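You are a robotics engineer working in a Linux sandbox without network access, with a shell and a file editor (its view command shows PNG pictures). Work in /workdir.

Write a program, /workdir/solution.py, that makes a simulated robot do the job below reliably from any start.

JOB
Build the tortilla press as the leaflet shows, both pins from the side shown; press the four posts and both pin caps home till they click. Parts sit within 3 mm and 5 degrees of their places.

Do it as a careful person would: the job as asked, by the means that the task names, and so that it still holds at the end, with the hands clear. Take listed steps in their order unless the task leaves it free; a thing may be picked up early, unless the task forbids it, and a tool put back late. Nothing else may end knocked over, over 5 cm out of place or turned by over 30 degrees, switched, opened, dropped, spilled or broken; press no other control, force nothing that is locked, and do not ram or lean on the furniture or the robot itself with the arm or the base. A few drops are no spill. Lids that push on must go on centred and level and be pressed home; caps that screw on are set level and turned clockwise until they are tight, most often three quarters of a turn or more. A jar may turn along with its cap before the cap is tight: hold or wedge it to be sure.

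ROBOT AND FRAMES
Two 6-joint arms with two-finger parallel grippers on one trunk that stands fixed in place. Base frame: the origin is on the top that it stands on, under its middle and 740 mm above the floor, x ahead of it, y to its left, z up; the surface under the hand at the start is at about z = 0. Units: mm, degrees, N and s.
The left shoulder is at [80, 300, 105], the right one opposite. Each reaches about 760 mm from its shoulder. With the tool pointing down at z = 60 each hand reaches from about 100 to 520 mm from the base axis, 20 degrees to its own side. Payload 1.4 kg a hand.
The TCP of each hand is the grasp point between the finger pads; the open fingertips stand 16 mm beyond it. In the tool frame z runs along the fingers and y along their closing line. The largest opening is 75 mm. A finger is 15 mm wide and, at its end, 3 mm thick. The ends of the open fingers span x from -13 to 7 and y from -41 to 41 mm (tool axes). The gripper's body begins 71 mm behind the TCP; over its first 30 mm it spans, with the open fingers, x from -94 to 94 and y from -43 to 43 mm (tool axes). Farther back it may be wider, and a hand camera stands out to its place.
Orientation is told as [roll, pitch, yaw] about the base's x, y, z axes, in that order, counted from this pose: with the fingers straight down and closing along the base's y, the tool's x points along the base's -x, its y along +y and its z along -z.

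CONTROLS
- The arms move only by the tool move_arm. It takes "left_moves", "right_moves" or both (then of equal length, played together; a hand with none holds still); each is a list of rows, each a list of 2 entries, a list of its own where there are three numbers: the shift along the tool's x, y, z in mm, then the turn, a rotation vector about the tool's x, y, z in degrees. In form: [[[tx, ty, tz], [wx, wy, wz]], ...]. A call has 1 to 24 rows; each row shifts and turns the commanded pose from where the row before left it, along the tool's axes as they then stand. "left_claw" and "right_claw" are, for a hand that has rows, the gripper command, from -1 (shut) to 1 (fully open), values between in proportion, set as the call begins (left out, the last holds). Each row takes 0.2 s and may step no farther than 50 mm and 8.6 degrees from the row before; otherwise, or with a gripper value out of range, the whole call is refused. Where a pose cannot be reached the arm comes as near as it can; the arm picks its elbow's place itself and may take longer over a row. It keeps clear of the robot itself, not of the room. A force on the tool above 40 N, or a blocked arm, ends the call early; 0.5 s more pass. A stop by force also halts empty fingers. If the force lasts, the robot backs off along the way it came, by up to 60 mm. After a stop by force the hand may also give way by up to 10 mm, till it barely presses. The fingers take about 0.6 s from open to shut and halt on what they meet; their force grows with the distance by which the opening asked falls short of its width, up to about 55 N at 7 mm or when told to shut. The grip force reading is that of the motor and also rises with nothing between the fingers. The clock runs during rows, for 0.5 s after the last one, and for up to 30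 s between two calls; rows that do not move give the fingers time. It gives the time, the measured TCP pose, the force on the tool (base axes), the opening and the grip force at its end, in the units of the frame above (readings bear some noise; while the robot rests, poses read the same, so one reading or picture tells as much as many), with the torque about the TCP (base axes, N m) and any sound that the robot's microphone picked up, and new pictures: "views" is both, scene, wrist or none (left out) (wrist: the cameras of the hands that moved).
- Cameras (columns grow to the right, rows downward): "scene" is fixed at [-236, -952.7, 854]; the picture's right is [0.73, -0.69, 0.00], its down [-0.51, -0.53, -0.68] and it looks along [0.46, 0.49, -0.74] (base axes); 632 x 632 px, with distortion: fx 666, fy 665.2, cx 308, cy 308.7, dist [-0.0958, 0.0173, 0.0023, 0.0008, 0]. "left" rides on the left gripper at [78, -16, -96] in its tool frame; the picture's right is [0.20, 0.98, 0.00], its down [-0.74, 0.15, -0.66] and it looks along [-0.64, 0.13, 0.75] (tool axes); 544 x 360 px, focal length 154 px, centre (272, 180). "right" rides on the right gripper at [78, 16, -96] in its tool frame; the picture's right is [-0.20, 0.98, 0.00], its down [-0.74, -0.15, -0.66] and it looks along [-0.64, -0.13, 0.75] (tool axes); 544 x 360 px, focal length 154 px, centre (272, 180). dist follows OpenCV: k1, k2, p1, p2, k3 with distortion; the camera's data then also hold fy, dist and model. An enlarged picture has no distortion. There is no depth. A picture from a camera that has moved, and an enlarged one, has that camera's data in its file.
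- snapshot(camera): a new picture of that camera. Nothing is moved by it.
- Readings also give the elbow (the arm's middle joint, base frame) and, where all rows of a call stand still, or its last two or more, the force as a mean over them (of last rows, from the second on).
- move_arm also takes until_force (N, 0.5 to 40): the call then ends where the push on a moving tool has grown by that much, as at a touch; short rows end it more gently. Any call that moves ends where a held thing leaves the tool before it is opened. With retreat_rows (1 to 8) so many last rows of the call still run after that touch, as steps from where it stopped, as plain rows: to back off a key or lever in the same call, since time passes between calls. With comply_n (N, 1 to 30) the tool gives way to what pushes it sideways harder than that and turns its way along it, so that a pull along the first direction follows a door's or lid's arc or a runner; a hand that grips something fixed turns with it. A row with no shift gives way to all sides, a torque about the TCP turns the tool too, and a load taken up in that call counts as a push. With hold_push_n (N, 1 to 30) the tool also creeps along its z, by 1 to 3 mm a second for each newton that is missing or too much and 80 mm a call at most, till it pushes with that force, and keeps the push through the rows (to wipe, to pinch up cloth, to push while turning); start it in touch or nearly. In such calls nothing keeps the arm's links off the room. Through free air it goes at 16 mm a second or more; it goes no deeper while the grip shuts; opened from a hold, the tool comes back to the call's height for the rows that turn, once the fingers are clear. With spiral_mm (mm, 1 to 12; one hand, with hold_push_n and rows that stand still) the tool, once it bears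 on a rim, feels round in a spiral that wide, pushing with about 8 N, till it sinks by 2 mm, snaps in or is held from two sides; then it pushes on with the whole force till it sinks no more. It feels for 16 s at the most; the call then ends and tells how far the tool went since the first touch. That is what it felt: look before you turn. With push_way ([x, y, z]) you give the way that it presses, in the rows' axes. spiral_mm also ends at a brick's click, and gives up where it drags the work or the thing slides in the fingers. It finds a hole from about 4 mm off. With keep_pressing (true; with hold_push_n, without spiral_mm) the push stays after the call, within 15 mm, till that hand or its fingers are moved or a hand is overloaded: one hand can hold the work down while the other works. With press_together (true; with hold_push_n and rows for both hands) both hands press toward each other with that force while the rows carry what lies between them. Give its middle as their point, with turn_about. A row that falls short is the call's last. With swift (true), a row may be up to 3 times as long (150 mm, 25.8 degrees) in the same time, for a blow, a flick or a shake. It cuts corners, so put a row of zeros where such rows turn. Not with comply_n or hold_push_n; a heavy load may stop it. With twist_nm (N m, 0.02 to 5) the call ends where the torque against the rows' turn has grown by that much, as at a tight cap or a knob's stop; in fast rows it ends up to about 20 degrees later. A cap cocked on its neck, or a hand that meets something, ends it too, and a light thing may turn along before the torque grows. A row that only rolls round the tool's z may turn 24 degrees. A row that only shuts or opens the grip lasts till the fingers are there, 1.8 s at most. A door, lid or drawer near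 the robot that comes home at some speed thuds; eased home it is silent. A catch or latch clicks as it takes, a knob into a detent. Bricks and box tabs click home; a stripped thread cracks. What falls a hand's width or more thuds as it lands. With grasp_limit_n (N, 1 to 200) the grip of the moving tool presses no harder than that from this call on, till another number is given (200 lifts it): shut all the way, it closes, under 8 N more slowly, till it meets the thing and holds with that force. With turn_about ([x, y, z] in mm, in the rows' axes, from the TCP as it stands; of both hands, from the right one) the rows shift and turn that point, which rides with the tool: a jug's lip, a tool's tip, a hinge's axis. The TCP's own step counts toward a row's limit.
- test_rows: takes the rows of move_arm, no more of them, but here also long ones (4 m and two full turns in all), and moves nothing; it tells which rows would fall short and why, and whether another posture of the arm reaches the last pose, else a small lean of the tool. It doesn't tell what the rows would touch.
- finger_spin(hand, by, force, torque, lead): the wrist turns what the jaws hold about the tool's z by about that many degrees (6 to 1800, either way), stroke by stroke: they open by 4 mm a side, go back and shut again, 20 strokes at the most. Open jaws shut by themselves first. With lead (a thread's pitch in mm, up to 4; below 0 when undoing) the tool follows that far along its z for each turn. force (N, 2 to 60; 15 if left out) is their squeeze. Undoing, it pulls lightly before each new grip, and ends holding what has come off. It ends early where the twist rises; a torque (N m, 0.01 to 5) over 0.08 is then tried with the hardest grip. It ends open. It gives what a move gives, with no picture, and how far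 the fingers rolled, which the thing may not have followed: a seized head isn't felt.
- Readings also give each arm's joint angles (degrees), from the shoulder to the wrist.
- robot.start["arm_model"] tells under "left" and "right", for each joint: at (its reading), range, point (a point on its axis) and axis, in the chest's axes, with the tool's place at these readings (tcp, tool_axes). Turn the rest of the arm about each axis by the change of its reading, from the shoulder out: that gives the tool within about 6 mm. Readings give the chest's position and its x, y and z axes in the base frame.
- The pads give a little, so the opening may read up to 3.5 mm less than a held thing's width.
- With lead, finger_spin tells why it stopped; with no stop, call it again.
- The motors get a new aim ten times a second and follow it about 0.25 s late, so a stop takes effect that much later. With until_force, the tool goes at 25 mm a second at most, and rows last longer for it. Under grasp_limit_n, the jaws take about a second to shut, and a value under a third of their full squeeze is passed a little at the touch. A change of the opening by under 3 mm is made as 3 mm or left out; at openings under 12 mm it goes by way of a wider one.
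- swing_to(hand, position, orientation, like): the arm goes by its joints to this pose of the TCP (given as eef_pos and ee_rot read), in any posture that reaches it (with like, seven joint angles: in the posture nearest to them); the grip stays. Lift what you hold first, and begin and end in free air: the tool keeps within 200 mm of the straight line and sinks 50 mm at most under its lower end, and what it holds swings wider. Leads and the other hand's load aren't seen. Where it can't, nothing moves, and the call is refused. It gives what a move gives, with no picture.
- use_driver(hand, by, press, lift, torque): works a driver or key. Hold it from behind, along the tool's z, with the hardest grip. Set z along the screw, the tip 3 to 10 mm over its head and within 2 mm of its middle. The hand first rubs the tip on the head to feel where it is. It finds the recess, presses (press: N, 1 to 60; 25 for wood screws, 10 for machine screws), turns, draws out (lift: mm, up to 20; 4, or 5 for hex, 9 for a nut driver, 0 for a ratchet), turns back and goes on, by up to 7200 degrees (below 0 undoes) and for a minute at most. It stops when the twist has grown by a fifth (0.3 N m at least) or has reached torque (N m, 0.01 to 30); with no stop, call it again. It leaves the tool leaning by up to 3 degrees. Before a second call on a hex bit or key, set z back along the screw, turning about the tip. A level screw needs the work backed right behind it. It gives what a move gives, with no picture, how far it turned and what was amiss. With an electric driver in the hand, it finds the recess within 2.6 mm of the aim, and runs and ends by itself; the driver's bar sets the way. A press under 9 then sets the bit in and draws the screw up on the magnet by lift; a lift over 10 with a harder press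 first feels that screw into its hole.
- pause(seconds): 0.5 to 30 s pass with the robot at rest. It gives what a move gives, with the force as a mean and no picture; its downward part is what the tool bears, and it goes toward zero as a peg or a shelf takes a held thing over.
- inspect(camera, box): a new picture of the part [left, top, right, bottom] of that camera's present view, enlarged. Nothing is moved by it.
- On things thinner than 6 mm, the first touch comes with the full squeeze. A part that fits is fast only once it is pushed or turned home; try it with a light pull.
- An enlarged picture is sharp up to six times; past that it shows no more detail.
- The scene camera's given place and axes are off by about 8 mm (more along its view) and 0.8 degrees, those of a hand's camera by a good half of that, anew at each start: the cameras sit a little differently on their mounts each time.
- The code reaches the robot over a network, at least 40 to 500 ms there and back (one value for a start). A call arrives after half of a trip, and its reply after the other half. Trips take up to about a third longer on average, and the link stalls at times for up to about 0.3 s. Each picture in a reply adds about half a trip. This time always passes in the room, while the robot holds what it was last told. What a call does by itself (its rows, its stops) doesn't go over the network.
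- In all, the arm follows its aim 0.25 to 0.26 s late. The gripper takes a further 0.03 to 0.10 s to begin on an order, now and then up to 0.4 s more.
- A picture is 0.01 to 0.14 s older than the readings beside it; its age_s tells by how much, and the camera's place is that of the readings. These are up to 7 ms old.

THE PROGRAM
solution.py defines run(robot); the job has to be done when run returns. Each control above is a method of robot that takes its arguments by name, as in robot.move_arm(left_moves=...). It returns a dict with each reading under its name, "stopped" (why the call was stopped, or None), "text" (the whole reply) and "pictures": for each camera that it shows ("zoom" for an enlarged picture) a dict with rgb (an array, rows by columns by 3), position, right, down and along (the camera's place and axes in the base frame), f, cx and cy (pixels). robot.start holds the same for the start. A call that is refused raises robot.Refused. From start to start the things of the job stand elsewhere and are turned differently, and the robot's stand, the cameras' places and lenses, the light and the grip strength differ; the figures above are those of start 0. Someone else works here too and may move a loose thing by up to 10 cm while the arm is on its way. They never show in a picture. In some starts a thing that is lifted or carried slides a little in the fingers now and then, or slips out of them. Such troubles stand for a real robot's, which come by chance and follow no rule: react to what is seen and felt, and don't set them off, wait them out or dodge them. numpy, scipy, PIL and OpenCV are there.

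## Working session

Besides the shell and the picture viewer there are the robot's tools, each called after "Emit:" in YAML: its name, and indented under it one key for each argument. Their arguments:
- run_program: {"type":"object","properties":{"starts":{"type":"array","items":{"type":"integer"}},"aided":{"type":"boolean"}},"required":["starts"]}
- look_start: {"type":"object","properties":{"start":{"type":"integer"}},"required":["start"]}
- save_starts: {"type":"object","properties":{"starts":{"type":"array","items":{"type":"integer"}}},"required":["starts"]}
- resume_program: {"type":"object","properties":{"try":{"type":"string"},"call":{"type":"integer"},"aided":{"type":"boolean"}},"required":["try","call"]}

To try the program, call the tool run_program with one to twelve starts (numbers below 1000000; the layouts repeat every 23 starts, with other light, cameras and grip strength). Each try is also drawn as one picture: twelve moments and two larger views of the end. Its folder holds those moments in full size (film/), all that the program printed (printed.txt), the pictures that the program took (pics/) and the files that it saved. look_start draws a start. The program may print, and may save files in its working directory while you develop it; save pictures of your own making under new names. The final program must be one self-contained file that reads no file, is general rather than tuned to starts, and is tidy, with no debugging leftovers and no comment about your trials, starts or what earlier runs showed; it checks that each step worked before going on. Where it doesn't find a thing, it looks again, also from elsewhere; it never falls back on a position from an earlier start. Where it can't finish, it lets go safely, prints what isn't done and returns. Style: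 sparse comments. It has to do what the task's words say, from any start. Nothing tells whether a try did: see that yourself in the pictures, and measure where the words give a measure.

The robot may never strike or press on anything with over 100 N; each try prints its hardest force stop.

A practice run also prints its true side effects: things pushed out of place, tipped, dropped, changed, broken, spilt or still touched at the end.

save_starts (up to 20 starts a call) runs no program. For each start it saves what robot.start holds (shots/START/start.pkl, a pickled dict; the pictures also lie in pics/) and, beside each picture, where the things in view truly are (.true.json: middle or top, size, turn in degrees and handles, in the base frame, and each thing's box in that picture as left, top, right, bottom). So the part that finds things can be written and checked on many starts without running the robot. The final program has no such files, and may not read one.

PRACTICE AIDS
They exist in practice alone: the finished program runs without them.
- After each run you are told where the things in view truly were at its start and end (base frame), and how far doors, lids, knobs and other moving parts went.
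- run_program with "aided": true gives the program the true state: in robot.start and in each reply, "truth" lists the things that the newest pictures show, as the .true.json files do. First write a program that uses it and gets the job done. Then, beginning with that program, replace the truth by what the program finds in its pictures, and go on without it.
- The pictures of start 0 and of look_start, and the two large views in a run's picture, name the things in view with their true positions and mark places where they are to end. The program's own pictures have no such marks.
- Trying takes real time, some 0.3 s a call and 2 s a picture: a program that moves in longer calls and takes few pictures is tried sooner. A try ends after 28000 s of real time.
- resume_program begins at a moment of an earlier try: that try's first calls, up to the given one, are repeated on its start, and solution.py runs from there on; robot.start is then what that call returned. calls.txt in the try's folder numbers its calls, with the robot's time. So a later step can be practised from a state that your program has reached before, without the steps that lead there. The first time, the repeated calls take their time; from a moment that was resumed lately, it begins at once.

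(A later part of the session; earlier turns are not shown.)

View /workdir/dev/o.jpg

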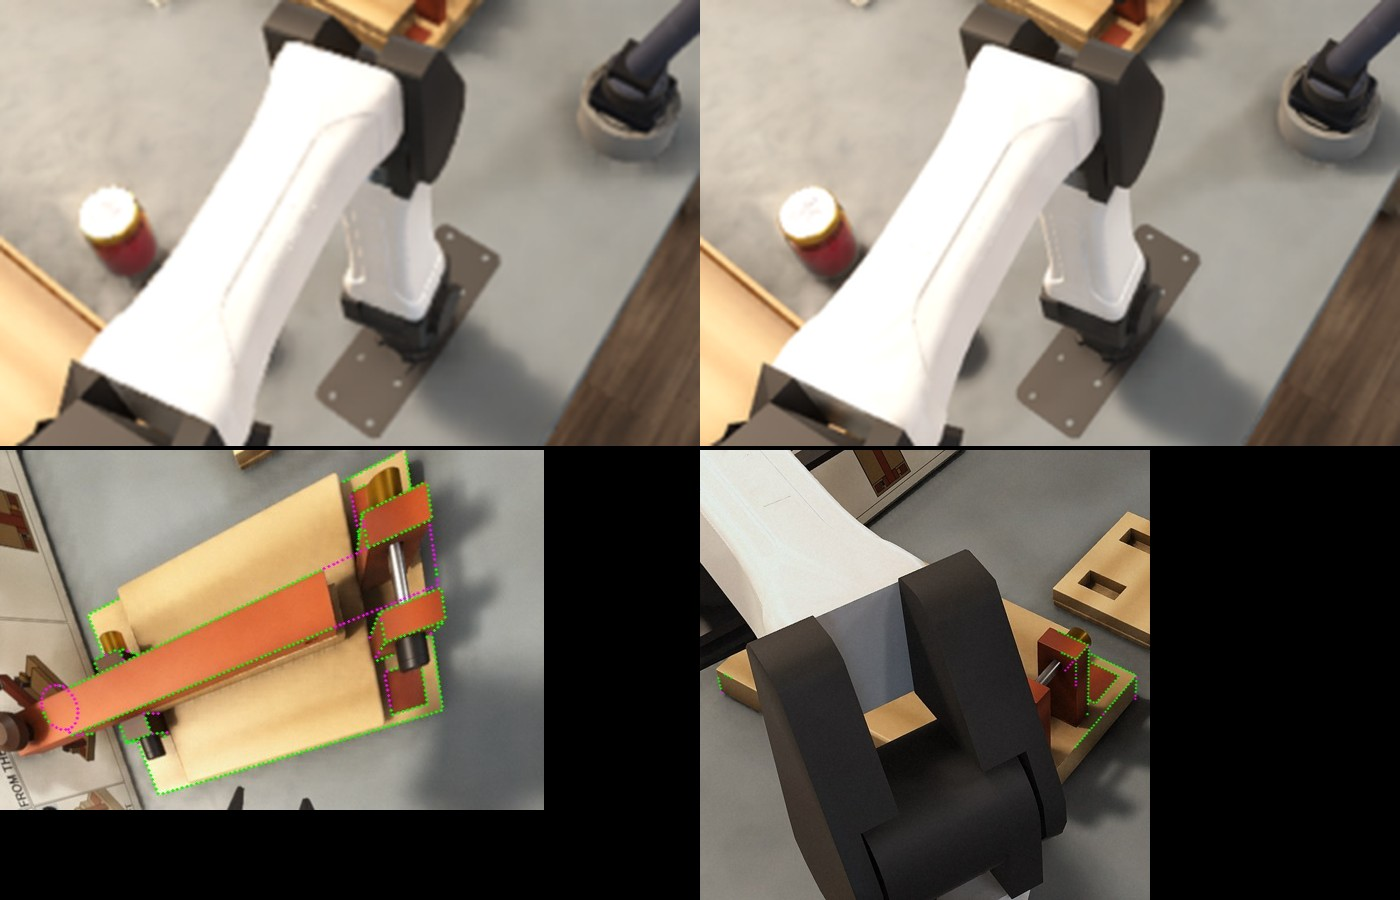

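```bash
cd /workdir && cat dev/ov.py; awk -F'[][]' '$2>=521 && $2<=612' runs/039_start124/log.txt | grep -v "   mv" | cut -c1-210; python3 dev/ov.py 039_start124 522 575 4
```

```text
import sys,glob,cv2,numpy as np
d=sorted(glob.glob('/workdir/runs/'+sys.argv[1]+'*'))[-1]
lo,hi=(int(sys.argv[2]),int(sys.argv[3])) if len(sys.argv)>3 else (0,9999)
cols=int(sys.argv[4]) if len(sys.argv)>4 else 3
F=[f for f in sorted(glob.glob(d+'/obs/o[0-9]*.jpg')) if lo<=int(f[-10:-6])<=hi]
W=min(544,1632//cols); H=W*360//544
o=np.zeros((H*-(-len(F)//cols),W*min(cols,len(F)),3),np.uint8)
for k,f in enumerate(F):
    im=cv2.imread(f); s=min(W/im.shape[1],H/im.shape[0]); im=cv2.resize(im,None,fx=s,fy=s,interpolation=cv2.INTER_AREA)[:H,:W]
    cv2.putText(im,f[-10:-4],(3,14),0,.5,(0,255,255),1)
    o[k//cols*H:k//cols*H+im.shape[0],k%cols*W:k%cols*W+im.shape[1]]=im
cv2.imwrite('/workdir/dev/o.jpg',o,[1,90]); print(d,len(F))
[521] obs lw ['1.71 0.87 0.90 lid'] base: [ 0.8  1.4 -0.6  0.5  0.   0. ] lid: [ 0.5  1.6 -0.1  1.1  0.1 -0. ]
[521] checkpoint lay
[521]   lay lid [0.8 0.  0.6] [ 0.8 -0.1]
[521] checkpoint lay
[521]   lay lever [207.8 163.2  69.1] [207.8 370.6]
[521] plan lever 8.0 0.0s | l w30/46 tilt -20>-20 to [369.  -6.  91.]
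[524] obs l ['0.68 0.69 0.69 lever', '0.65 0.73 0.73 lever', '0.51 0.76 0.76 lever'] lever: [0.4 4.6 1.3 0.1 0.7 0.5]
[527] obs l ['0.70 0.70 0.70 lever', '0.73 0.74 0.74 lever', '0.71 0.73 0.73 lever'] lever: [ 1.5  0.5 -0.5  0.  -0.5 -0.4]
[538] obs lw ['1.33 0.50 0.69 lever', '1.30 0.51 0.70 lever', '1.14 0.53 0.70 lever'] base: [ 0.7 -0.8  0.8 -0.4 -0.1  0.8] lever: [ 0.9 -0.3 -0.8  0.9 -0.1  0. ]
[538]   roll lever -1 [-0.8  0.4 -2.3] [-1.1 -0.9 -4.8] [ 5.3 -6.5  1.3]
[543] obs lw ['1.44 0.52 0.73 lever', '1.41 0.54 0.75 lever', '1.40 0.56 0.76 lever'] base: [ 0.2  0.9 -1.   0.2  0.  -0.5] lever: [-0.7  0.2 -0.5 -0.7 -0.4 -0.3]
[543]   roll lever -1 [-2.1 -3.9  0.3] [-1.8 -2.7  2.3] [1.7 0.6 0.8]
[546] obs lw ['1.40 0.52 0.74 lever', '1.30 0.56 0.75 lever', '1.22 0.53 0.76 lever'] base: [ 0.1  0.5 -0.2  0.1 -0.1 -0. ] lever: [-0.1 -0.4  0.8  0.8  0.5  0.3]
[546]   roll lever -1 [ 0.1 -1.1  2.5] [0.3 0.6 1.5] [0.5 0.8 0.5]
[549] obs lw ['1.48 0.58 0.80 lever', '1.45 0.58 0.80 lever', '1.37 0.68 0.70 lever'] base: [ 0.8  1.1 -0.2 -0.  -0.   0.2] lever: [-0.2 -0.1  0.3 -0.1  0.1  0.1]
[549]   roll lever -1 [-0.5 -1.   0.1] [-0.5 -0.6 -2.2] [ 0.8 -2.3 -0.8]
[552] obs lw ['1.34 0.48 0.63 lever', '1.35 0.58 0.65 lever', '1.13 0.52 0.66 lever'] base: [ 1.  -1.4 -0.2  0.1  0.1  0.3] lever: [-5.3 -0.1 -1.1 -0.3 -1.6 -0.1]
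[552]   roll lever -1 [-4.3  5.6 -2.3] [-4.3  3.6  4. ] [ 2.2 -2.2  3.8]
[558] obs lw ['1.40 0.51 0.66 lever', '1.40 0.57 0.65 lever', '1.14 0.49 0.66 lever'] base: [-0.9 -0.4 -0.1 -0.   0.  -0. ] lever: [ 0.5 -0.1  0.   0.1 -0.3  0.2]
[558]   set lever [-0.3 -3.6] [2.1 0.8] [2.1 1.1 2.8] [-2.3  1.3  3.7]
[562] obs lw ['1.37 0.51 0.64 lever', '1.34 0.46 0.64 lever', '1.14 0.52 0.68 lever'] base: [-0.7 -0.2 -0.3  0.   0.1 -0.3] lever: [-1.1 -0.   0.  -0.   0.4  0.1]
[562]   set lever [-1.3 -3.7] [0.1 0.4] [0.1 0.5 2.6] [ 2.  -1.2  8.1]
[566] obs lw ['1.38 0.56 0.85 lever', '1.34 0.57 0.86 lever', '1.19 0.59 0.85 lever'] base: [ 0.1  0.9 -0.4  0.1 -0.   0.1] lever: [ 1.6  0.4 -1.8 -0.1  0.3  0.5]
[566]   lay lever [1.6 0.5 1.5] [1.6 0.8]
[566] checkpoint fit_pin
[567]    test ('r', 1)  mm and 4.0 degrees; no clear posture reaches the last pose from here; it does with the tool turned by [-10.0, 12.0, 0.0] degrees about the base axes)
[568]    test ('r', 1) mm and 5.0 degrees; no clear posture reaches the last pose from here; it does with the tool turned by [-10.0, 11.0, -1.0] degrees about the base axes)
[570] plan pin 8.9 1.5s | r w18/29 tilt -15>-5 to [255. -67.  92.]
[575] obs r ['1.79 0.83 0.83 pin'] board: [-2.6  1.7 -0.4  0.2  0.5  0.5] pin: [-2.2  1.6 -0.1  0.2  0.5  0.3]
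[587] obs rw ['1.74 0.87 0.88 base'] base: [-0.4  4.4  1.4  0.4 -0.1 -0.1] pin: [ 0.2 -1.5  1.7 -0.7 -0.1  0.1]
[587]   pin [ -1.9 -95.8  35. ] [ -2.8 -95.8  32.8] [0.5 0.  0.2] [358.56  -5.87]
[591] obs rw ['1.75 0.86 0.86 base'] base: [-0.3  1.2  0.6  0.1 -0.   0.1] pin: [ 0.   0.1 -0.  -0.2 -0.  -0.1]
[591]   pin [ -1.3 -83.6  -0.7] [ -1.2 -83.6  -1.4] [-0.4 -3.4 -1.1] [358.37  -5.52]
[594] obs rw ['1.76 0.86 0.87 base'] base: [-0.3 -0.1  0.  -0.   0.   0. ] pin: [ 0.1  0.  -0.   0.  -0.  -0. ]
[594]   pin [  1.3 -79.9   0.1] [  1.2 -79.9   0.2] [-1.6 -3.  -2.1] [358.28  -5.56]
[597] obs rw ['0.88 0.88 0.90 base'] base: [-0.   0.1  0.1  0.   0.1  0.1] pin: [-0.  0.  0.  0.  0. -0.]
[597]   pin [  1.  -62.7  -0.1] [  0.8 -62.7   0. ] [-0.7 -2.9 -1.2] [358.38  -5.48]
[600] obs rw ['0.85 0.85 0.86 base'] base: [-0.1  0.1  0.1 -0.   0.   0.1] pin: [ 0. -0.  0.  0. -0. -0.]
[600]   pin [  0.8 -46.5  -0.6] [  0.7 -46.5  -0.4] [-1.8 -3.1 -2. ] [358.48  -5.29]
[603] obs rw ['0.85 0.85 0.87 base'] base: [-0.2 -0.   0.4  0.  -0.   0.1] pin: [ 0.  0.  0. -0.  0.  0.]
[603]   pin [  0.4 -28.2  -0.9] [  0.7 -28.2  -0.1] [ 0.4 -0.5  0.7] [358.36  -5.35]
[606] obs rw ['0.83 0.83 0.86 base'] base: [-0.1  0.3 -0.   0.   0.  -0. ] pin: [ 0.  0. -0.  0. -0. -0.]
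[606]   pin [  0.4 -16.4   0.4] [  0.8 -16.4   0.3] [-2.9 -5.1 -1.9] [358.43  -5.05]
[608] checkpoint fit_cap
[608] plan cap 8.7 0.0s | l w18/29 tilt -40>-40 to [254.  44.  90.]
[608] plan pin 8.5 0.3s | r w0/0 tilt 18>18 to [253. -59.  85.]
[608] plan cap 16.6 1.5s | r w18/29 tilt 0>-15 to [273. 132.  22.] | l w18/29 tilt -40>-40 to [254.  46.  91.]
/workdir/runs/039_start124 19
```

View /workdir/dev/o.jpg

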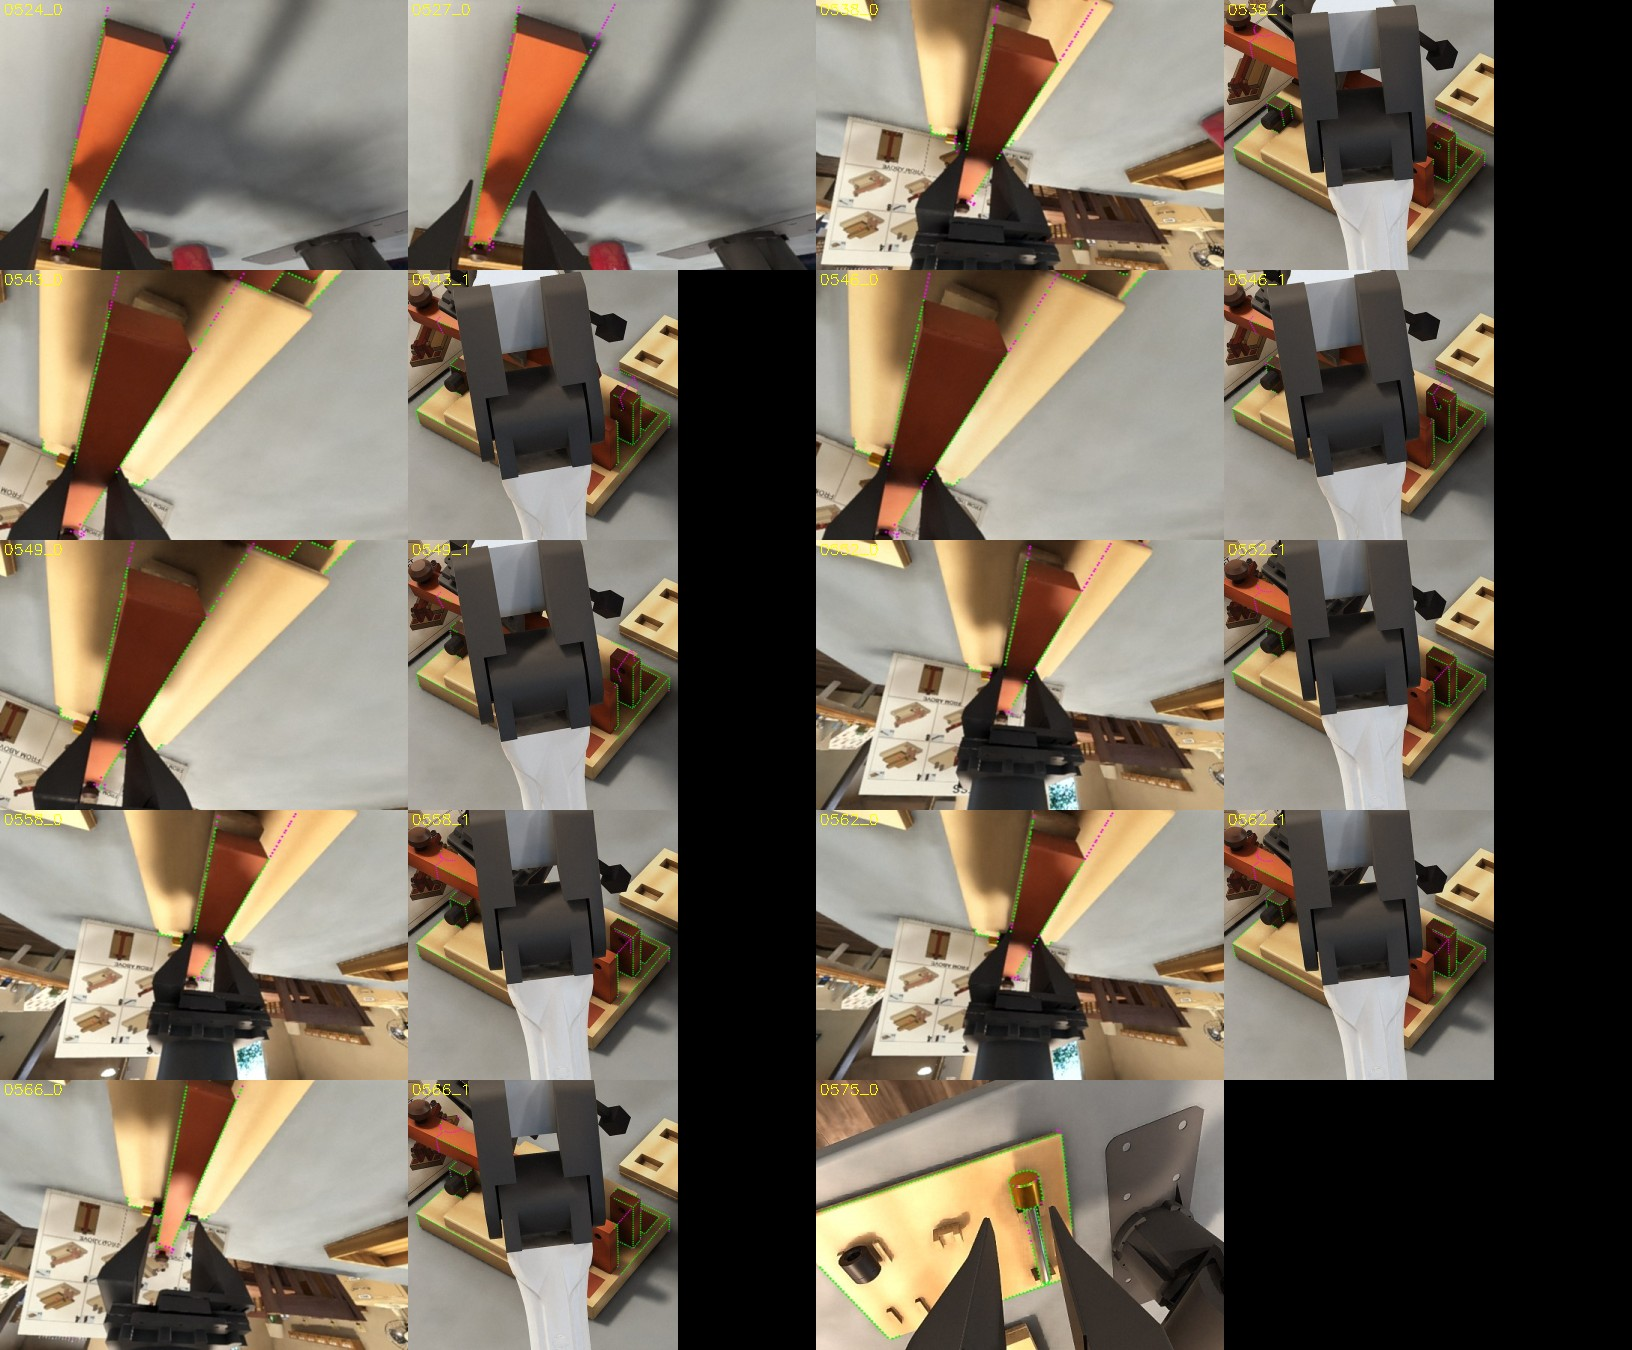

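```bash
cd /workdir && for s in 124 120; do grep "examined" runs/039_start$s/log.txt | cut -c1-330; done; awk '/lay lever/{c++} c==1' runs/039_start120/log.txt | grep -v "   mv" | head -8 | cut -c1-200; cat src/d_vision.py
```

```text
[19] examined (1827, 1803) 204s [('board', 227, -354), ('rack', 270, -188), ('lid', 278, 251), ('leaflet', 602, -49), ('lever', 450, 272), ('tall post', 426, -139), ('jar', 220, 403), ('jar', 331, 403), ('short post', 136, -115), ('pin', 172, -354), ('pin', 227, -358), ('cap', 279, -383), ('cap', 282, -323)]
[25] examined (554, 544) 5s [('base', 360, -5), ('tall post', 170, 25), ('short post', 460, -209)]
[33] examined (523, 544) 1s []
[41] examined (492, 544) 0s []
[50] examined (606, 545) 2s []
[59] examined (489, 545) 4s []
[67] examined (524, 544) 10s []
[75] examined (528, 544) 4s []
[83] examined (482, 544) 5s []
[91] examined (478, 544) 4s []
[99] examined (525, 545) 5s []
[107] examined (476, 544) 5s []
[115] examined (479, 544) 5s []
[123] examined (488, 544) 1s []
[131] examined (494, 544) 1s []
[19] examined (1782, 1795) 255s [('base', 355, 74), ('lid', 247, 291), ('crate', 342, 675), ('leaflet', 579, 42), ('lever', 454, 352), ('tall post', 119, 91), ('tall post', 102, -46), ('jar', 206, 504), ('jar', 317, 503), ('short post', 430, -120)]
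[25] examined (546, 544) 6s []
[34] examined (553, 545) 2s [('rack', 252, -90)]
[41] examined (474, 544) 6s [('board', 273, -242), ('short post', 124, -202), ('pin', 272, -245), ('pin', 218, -240), ('cap', 323, -272)]
[49] examined (551, 544) 1s []
[58] examined (579, 544) 1s []
[67] examined (547, 544) 1s []
[75] examined (565, 544) 1s []
[83] examined (545, 544) 1s []
[91] examined (549, 544) 1s []
[99] examined (464, 544) 1s []
[106] examined (541, 544) 1s []
[114] examined (494, 544) 1s []
[123] examined (572, 544) 1s []
[417] examined (1782, 1795) 9s []
[425] examined (680, 1055) 4s [('tall post', 330, 71)]
[702] examined (1782, 1795) 4s [('cap', 328, -210)]
[620]   lay lever [218.7 167.2  69.1] [218.7 372. ]
[620] plan lever 7.4 0.0s | l w30/46 tilt -10>-10 to [369.  72.  92.]
[623] obs l ['0.64 0.65 0.65 lever', '0.60 0.62 0.62 lever', '0.43 0.68 0.68 lever'] lever: [-0.5  8.  -0.7  0.4  0.   0.3]
[626] obs l ['0.65 0.66 0.66 lever', '0.65 0.65 0.65 lever', '0.66 0.66 0.66 lever'] lever: [-0.   0.4 -0.4  0.  -0.1 -0.1]
[635] obs lw ['1.45 0.54 0.73 lever', '1.40 0.53 0.71 lever', '1.22 0.55 0.71 lever'] base: [ 1.7  0.   0.9 -0.2 -0.2  0.1] lever: [-0.4 -0.4 -0.8 -0.8  0.1  0.3]
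[635]   roll lever -1 [-4.1 -0.4 -1.8] [-3.9  1.3 -4.9] [ 4.5 -3.8  1.3]
[639] obs lw ['1.46 0.54 0.70 lever', '1.41 0.56 0.72 lever', '1.41 0.56 0.70 lever'] base: [-1.3 -1.6 -0.   0.  -0.  -0.3] lever: [ 1.1  0.1 -0.   0.2 -0.4 -0.2]
[639]   roll lever -1 [3.  1.9 0.3] [3.1 2.4 0.8] [ 3.4 -0.9  1. ]


class Thing:
    def __init__(self, name="", shape=None, T=None):
        self.name, self.shape, self.T, self.covariance = name, shape, T, None


class View:
    """A picture, taken by a camera that sits at mount on its carrier."""
    BINS, GAMMA = 12, 1.8
    TONES = np.float32([[0.33, 1.4, 0], [0.34, -1.4, 1.4], [0.33, 0, -1.4]])

    def __init__(self, picture, carrier, mount, screens=()):
        self.rgb, self.f = picture["rgb"], picture["f"]
        self.centre = np.array([picture["cx"], picture["cy"]]) - 0.5
        self.size = np.array(self.rgb.shape[1::-1])
        self.carrier, self.mount, self.screens = carrier, mount, list(screens)
        light = cv2.GaussianBlur((self.rgb.astype(np.float32) + 25) ** self.GAMMA, (0, 0), 0.8)
        self.slopes = [cv2.Scharr(light, cv2.CV_32F, *d, scale=1 / 32 / self.GAMMA) for d in ((1, 0), (0, 1))]
        self.light = light
        self.grain = max(0.006, 2.2 * float(np.median(np.linalg.norm(self.slopes[0][::3, ::3] / light[::3, ::3] @ self.TONES, axis=2))))
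        self.distances = None

    @property
    def T(self):
        return self.carrier.T @ self.mount

    def pixels(self, C):
        return self.f * C[..., :2] / np.maximum(C[..., 2:], 1.0) + self.centre

    def project(self, P):
        return self.pixels(apply(inv(self.T), P))

    def inside(self, uv, border=2):
        return ((uv >= border) & (uv <= self.size - 1 - border)).all(-1)

    def hidden(self, P, screens):
        out, eye = np.zeros(len(P), bool), self.T[:3, 3]
        for thing, margin in screens:
            back = inv(thing.T)
            e, Q = apply(back, eye), apply(back, P)
            rays = (Q - e) / np.linalg.norm(Q - e, axis=1, keepdims=True)
            for solid in thing.shape.solids:
                c = solid.centre - e
                near = ~out & (c @ c - np.maximum(rays @ c, 0) ** 2 < (solid.radius + 2 * abs(margin)) ** 2)
                if near.any() and solid.distance(e) > margin + 12:
                    out[near] = solid.hides(e, Q[near], margin)
        return out

    def shows(self, P, but=None):
        return self.inside(self.project(P)) & ~self.hidden(P, [(t, m) for t, m in self.screens if t is not but])

    def samples(self, thing, spacing=4.0, in_full=False):
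        """Points, directions and weights of the thing's edges that show, or would if nothing cut them off."""
        rel = inv(self.T) @ thing.T
        P, D, W = thing.shape.outline(inv(rel)[:3, 3])
        C = apply(rel, P)
        uv = self.pixels(C)
        step = np.linalg.norm(self.pixels(apply(rel, P + Shape.STEP * D)) - uv, axis=1)
        step = np.where((self.inside(uv, 3) | in_full) & (C[:, 2] > 20), step, 0)
        keep = np.flatnonzero(np.diff(np.cumsum(step) // spacing, prepend=0))
        screens = [(t, m) for t, m in self.screens if t is not thing and not in_full] + [(thing, -0.1)]
        keep = keep[~self.hidden(apply(thing.T, P[keep]), screens)]
        return P[keep], D[keep], W[keep]

    def edge_distances(self):
        """For each direction, how many half pixels every pixel is from an edge that runs that way."""
        if self.distances is None:
            gx, gy = (cv2.transform(g / self.light, self.TONES.T) for g in self.slopes)
            xx, yy, xy = (np.einsum("ijk,ijk->ij", a, b) for a, b in ((gx, gx), (gy, gy), (gx, gy)))
            del gx, gy
            size = np.sqrt(np.hypot(xx - yy, 2 * xy)) * 20 / self.grain
            angle = 0.5 * np.arctan2(cv2.blur(2 * xy, (3, 3)), cv2.blur(xx - yy, (3, 3)))
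            edge = cv2.Canny(np.int16(size * np.cos(angle)), np.int16(size * np.sin(angle)), 35, 70, L2gradient=True) > 0
            turn = angle[edge] * self.BINS / np.pi + self.BINS / 2
            self.distances = np.ones((self.BINS, *edge.shape), np.uint8)
            for k, plane in enumerate(self.distances):
                plane[edge] = np.abs((turn - k + self.BINS / 2) % self.BINS - self.BINS / 2) > 1.15
                plane[:] = np.minimum(2 * cv2.distanceTransform(plane, cv2.DIST_L2, 3) + 0.5, 255)
        return self.distances

    def agreement(self, samples, poses, tolerance):
        """How well the sampled edges meet the picture's, for each of many poses."""
        P, D, W = samples
        rel = np.float32(inv(self.T) @ poses)
        turn = rel[:, :3, :3].transpose(0, 2, 1)
        C = np.float32(P) @ turn + rel[:, None, :3, 3]
        uv = self.pixels(C)
        d = self.pixels(C + np.float32(D) @ turn) - uv
        k = np.rint(np.arctan2(d[..., 1], d[..., 0]) * self.BINS / np.pi).astype(int) % self.BINS
        at = np.clip(np.rint(uv), 0, self.size - 1).astype(int)
        gap = self.edge_distances()[k, at[..., 1], at[..., 0]] / np.float32(2 * tolerance)
        return np.where(self.inside(uv), 1 / (1 + gap ** 2), 0.25) @ W / max(W.sum(), 1e-9)

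    def crossings(self, uv, normal, reach):
        """Offsets and strengths of the edges met along each normal."""
        s = np.arange(-reach - 1, reach + 2, dtype=np.float32)
        tangent = normal[:, ::-1] * (-1, 1)
        lines = [np.float32(uv[:, None] + s[:, None] * normal[:, None] + k * tangent[:, None]) for k in (-1.5, 0, 1.5)]
        gx, gy, light = (sum(cv2.remap(m, at, None, cv2.INTER_LINEAR, None, cv2.BORDER_REPLICATE) for at in lines) for m in (*self.slopes, self.light))
        across, along = (gx * d[:, :1, None] + gy * d[:, 1:, None] for d in np.float32([normal, tangent]))
        g, contrast, skew = (np.linalg.norm(v @ self.TONES, axis=2) for v in (across, across / light, along / light))
        a, b, c = g[:, :-2], g[:, 1:-1], g[:, 2:]
        clean = np.maximum(contrast - 1.5 * skew - 0.3 * self.grain, 0)[:, 1:-1] * ((b > a) & (b >= c))
        offset = s[1:-1] + np.clip((c - a) / np.maximum(4 * b - 2 * a - 2 * c, 1e-9), -0.5, 0.5)
        return offset, clean ** 2 / (clean ** 2 + 0.035 * clean + self.grain ** 2)


def nudges(V):
    T = np.tile(np.eye(4), (len(V), 1, 1))
    T[:, :3, :3], T[:, :3, 3] = Rotation.from_rotvec(V[:, 3:], degrees=True).as_matrix(), V[:, :3]
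    return T


def nudge(v):
    return pose(rot(v[3:]), v[:3])


def twist(T):
    return np.concatenate([T[:3, 3], rotvec(T[:3, :3])])


def adjoint(T):
    A = np.zeros((6, 6))
    A[:3, :3] = A[3:, 3:] = T[:3, :3]
    A[:3, 3:] = np.radians(np.cross(T[:3, 3], T[:3, :3].T).T)
    return A


def search(views, thing, spreads, count=1500):
    """The best pose of the thing within the spreads, each a frame and six deviations in it."""
    sights = [(view, [a[::1 + len(a) // 110] for a in view.samples(thing)]) for view in views]
    sights = [(view, samples) for view, samples in sights if len(samples[0]) >= 8]
    if not sights:
        return thing.T
    rng = np.random.default_rng(0)

    def poses(U):
        T = thing.T
        for i, (F, sigma) in enumerate(spreads):
            T = F @ nudges(U[:, 6 * i:6 * i + 6] @ root_of(sigma).T) @ inv(F) @ T
        return T

    U = rng.normal(size=(2 * count, 6 * len(spreads)))
    scatters = [np.median([np.linalg.norm(view.project(apply(T, P)) - view.project(apply(thing.T, P)), axis=1) for T in poses(U[:20])])
                for view, (P, _, _) in sights]
    U *= rng.uniform(0.2, 1.4, (len(U), 1))
    for scale in (0.4, 0.25, 0.14, 0.08, 0.04):
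        scores = [view.agreement(samples, poses(U), max(1.5, 0.5 * scale * scatter)) for (view, samples), scatter in zip(sights, scatters)]
        score = np.average(scores, 0, [min(len(samples[0]), 50) for _, samples in sights]) - 0.004 * (U ** 2).sum(1)
        best = U[np.argsort(-score)[:30]]
        U = np.vstack([best, np.repeat(best, count // 30, 0) + scale * rng.normal(size=(count // 30 * 30, U.shape[1]))])
    return poses(best[:1])[0]


def root_of(sigma):
    return np.diag(np.asarray(sigma, float)) if np.ndim(sigma) == 1 else sigma


class Tie:
    """Holds b where it now is on a (None: in the room), within six deviations in the frame F."""

    def __init__(self, a, b, F, sigma):
        self.a, self.b, self.stiffness = a or Thing(T=np.eye(4)), b, np.linalg.inv(root_of(sigma))
        self.on_a, self.on_b = inv(self.a.T) @ F, inv(b.T) @ F

    def strain(self):
        return self.stiffness @ twist(inv(self.a.T @ self.on_a) @ self.b.T @ self.on_b)

    def rows(self):
        a, b = (self.stiffness @ adjoint(inv(F)) for F in (self.on_a, self.on_b))
        return -self.strain(), [(self.a, -a), (self.b, b)]


def edge_rows(view, thing, samples, width):
    P, D, W = samples
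    rel = inv(view.T) @ thing.T
    C = apply(rel, P)
    depth = np.maximum(C[:, 2], 10)
    uv = view.pixels(C)
    d = view.pixels(apply(rel, P + 0.1 * D)) - uv
    normal = d[:, ::-1] * (1, -1) / np.maximum(np.linalg.norm(d, axis=1, keepdims=True), 1e-9)
    width = np.hypot(width, 0.18 * view.f / depth)
    offset, strength = view.crossings(uv, normal, int(2.5 * np.median(width)) + 1)
    like = strength * np.exp(-0.5 * (offset / width[:, None]) ** 2)
    pick = like.argmax(1)[:, None]
    miss, like = np.take_along_axis(offset, pick, 1)[:, 0], like.max(1)
    trust = like / (like + 0.08)
    G = np.column_stack([normal, -(normal * C[:, :2]).sum(1) / depth]) * (view.f / depth)[:, None] @ rel[:3, :3]
    scale = np.sqrt(W * trust * (0.3 + like)) / (2 * width)
    J = np.hstack([G, np.radians(np.cross(P, G))]) * scale[:, None]
    r = miss * scale
    # Outlines may all look a little too wide or too narrow, which must not be taken for distance.
    swell = 0.2 * view.f / depth * scale * np.sign(((uv - uv.mean(0)) * normal).sum(1))
    damp = (1 - (1 + swell @ swell) ** -0.5) / (swell @ swell + 1e-9)
    r, J = r - damp * swell * (swell @ r), J - damp * np.outer(swell, swell @ J)
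    return r, [(thing, J), (view.carrier, -J @ adjoint(inv(thing.T) @ view.carrier.T))], trust * 1.08, miss


def fit(sights, free, ties, width=6.0):
    """Moves the free things till their edges meet the pictures'; gives for each sight the share of its samples met, and their count."""
    index = {id(t): 6 * i for i, t in enumerate(free)}
    widths = np.geomspace(width, 0.8, max(2, int(np.log2(width / 0.8) * 1.3) + 1))
    for stage, w in enumerate(widths):
        if stage % 2 == 0 or w == widths[-1]:
            samples = [view.samples(thing) for view, thing in sights]
        for _ in range(3):
            blocks, quality = [tie.rows() for tie in ties], []
            for (view, thing), s in zip(sights, samples):
                quality.append((0.0, 0))
                if len(s[0]) >= 4:
                    r, terms, trust, _ = edge_rows(view, thing, s, w)
                    blocks.append((r, terms))
                    quality[-1] = (float(trust @ s[2] / s[2].sum()), len(trust))
            H, g = 1e-4 * np.eye(6 * len(free)), np.zeros(6 * len(free))
            for r, terms in blocks:
                J = np.zeros((len(r), len(g)))
                for t, part in terms:
                    if id(t) in index:
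                        J[:, index[id(t)]:index[id(t)] + 6] += part
                H += J.T @ J
                g += J.T @ r
            for t, v in zip(free, np.linalg.solve(H, g).reshape(-1, 6)):
                t.T = t.T @ nudge(v)
    covariance = np.linalg.inv(H)
    for i, t in enumerate(free):
        t.covariance = covariance[6 * i:6 * i + 6, 6 * i:6 * i + 6]
    return quality


def camera_pose(picture):
    axes = np.column_stack([picture["right"], picture["down"], picture["along"]])
    return pose(Rotation.from_matrix(axes).as_matrix(), picture["position"])
```

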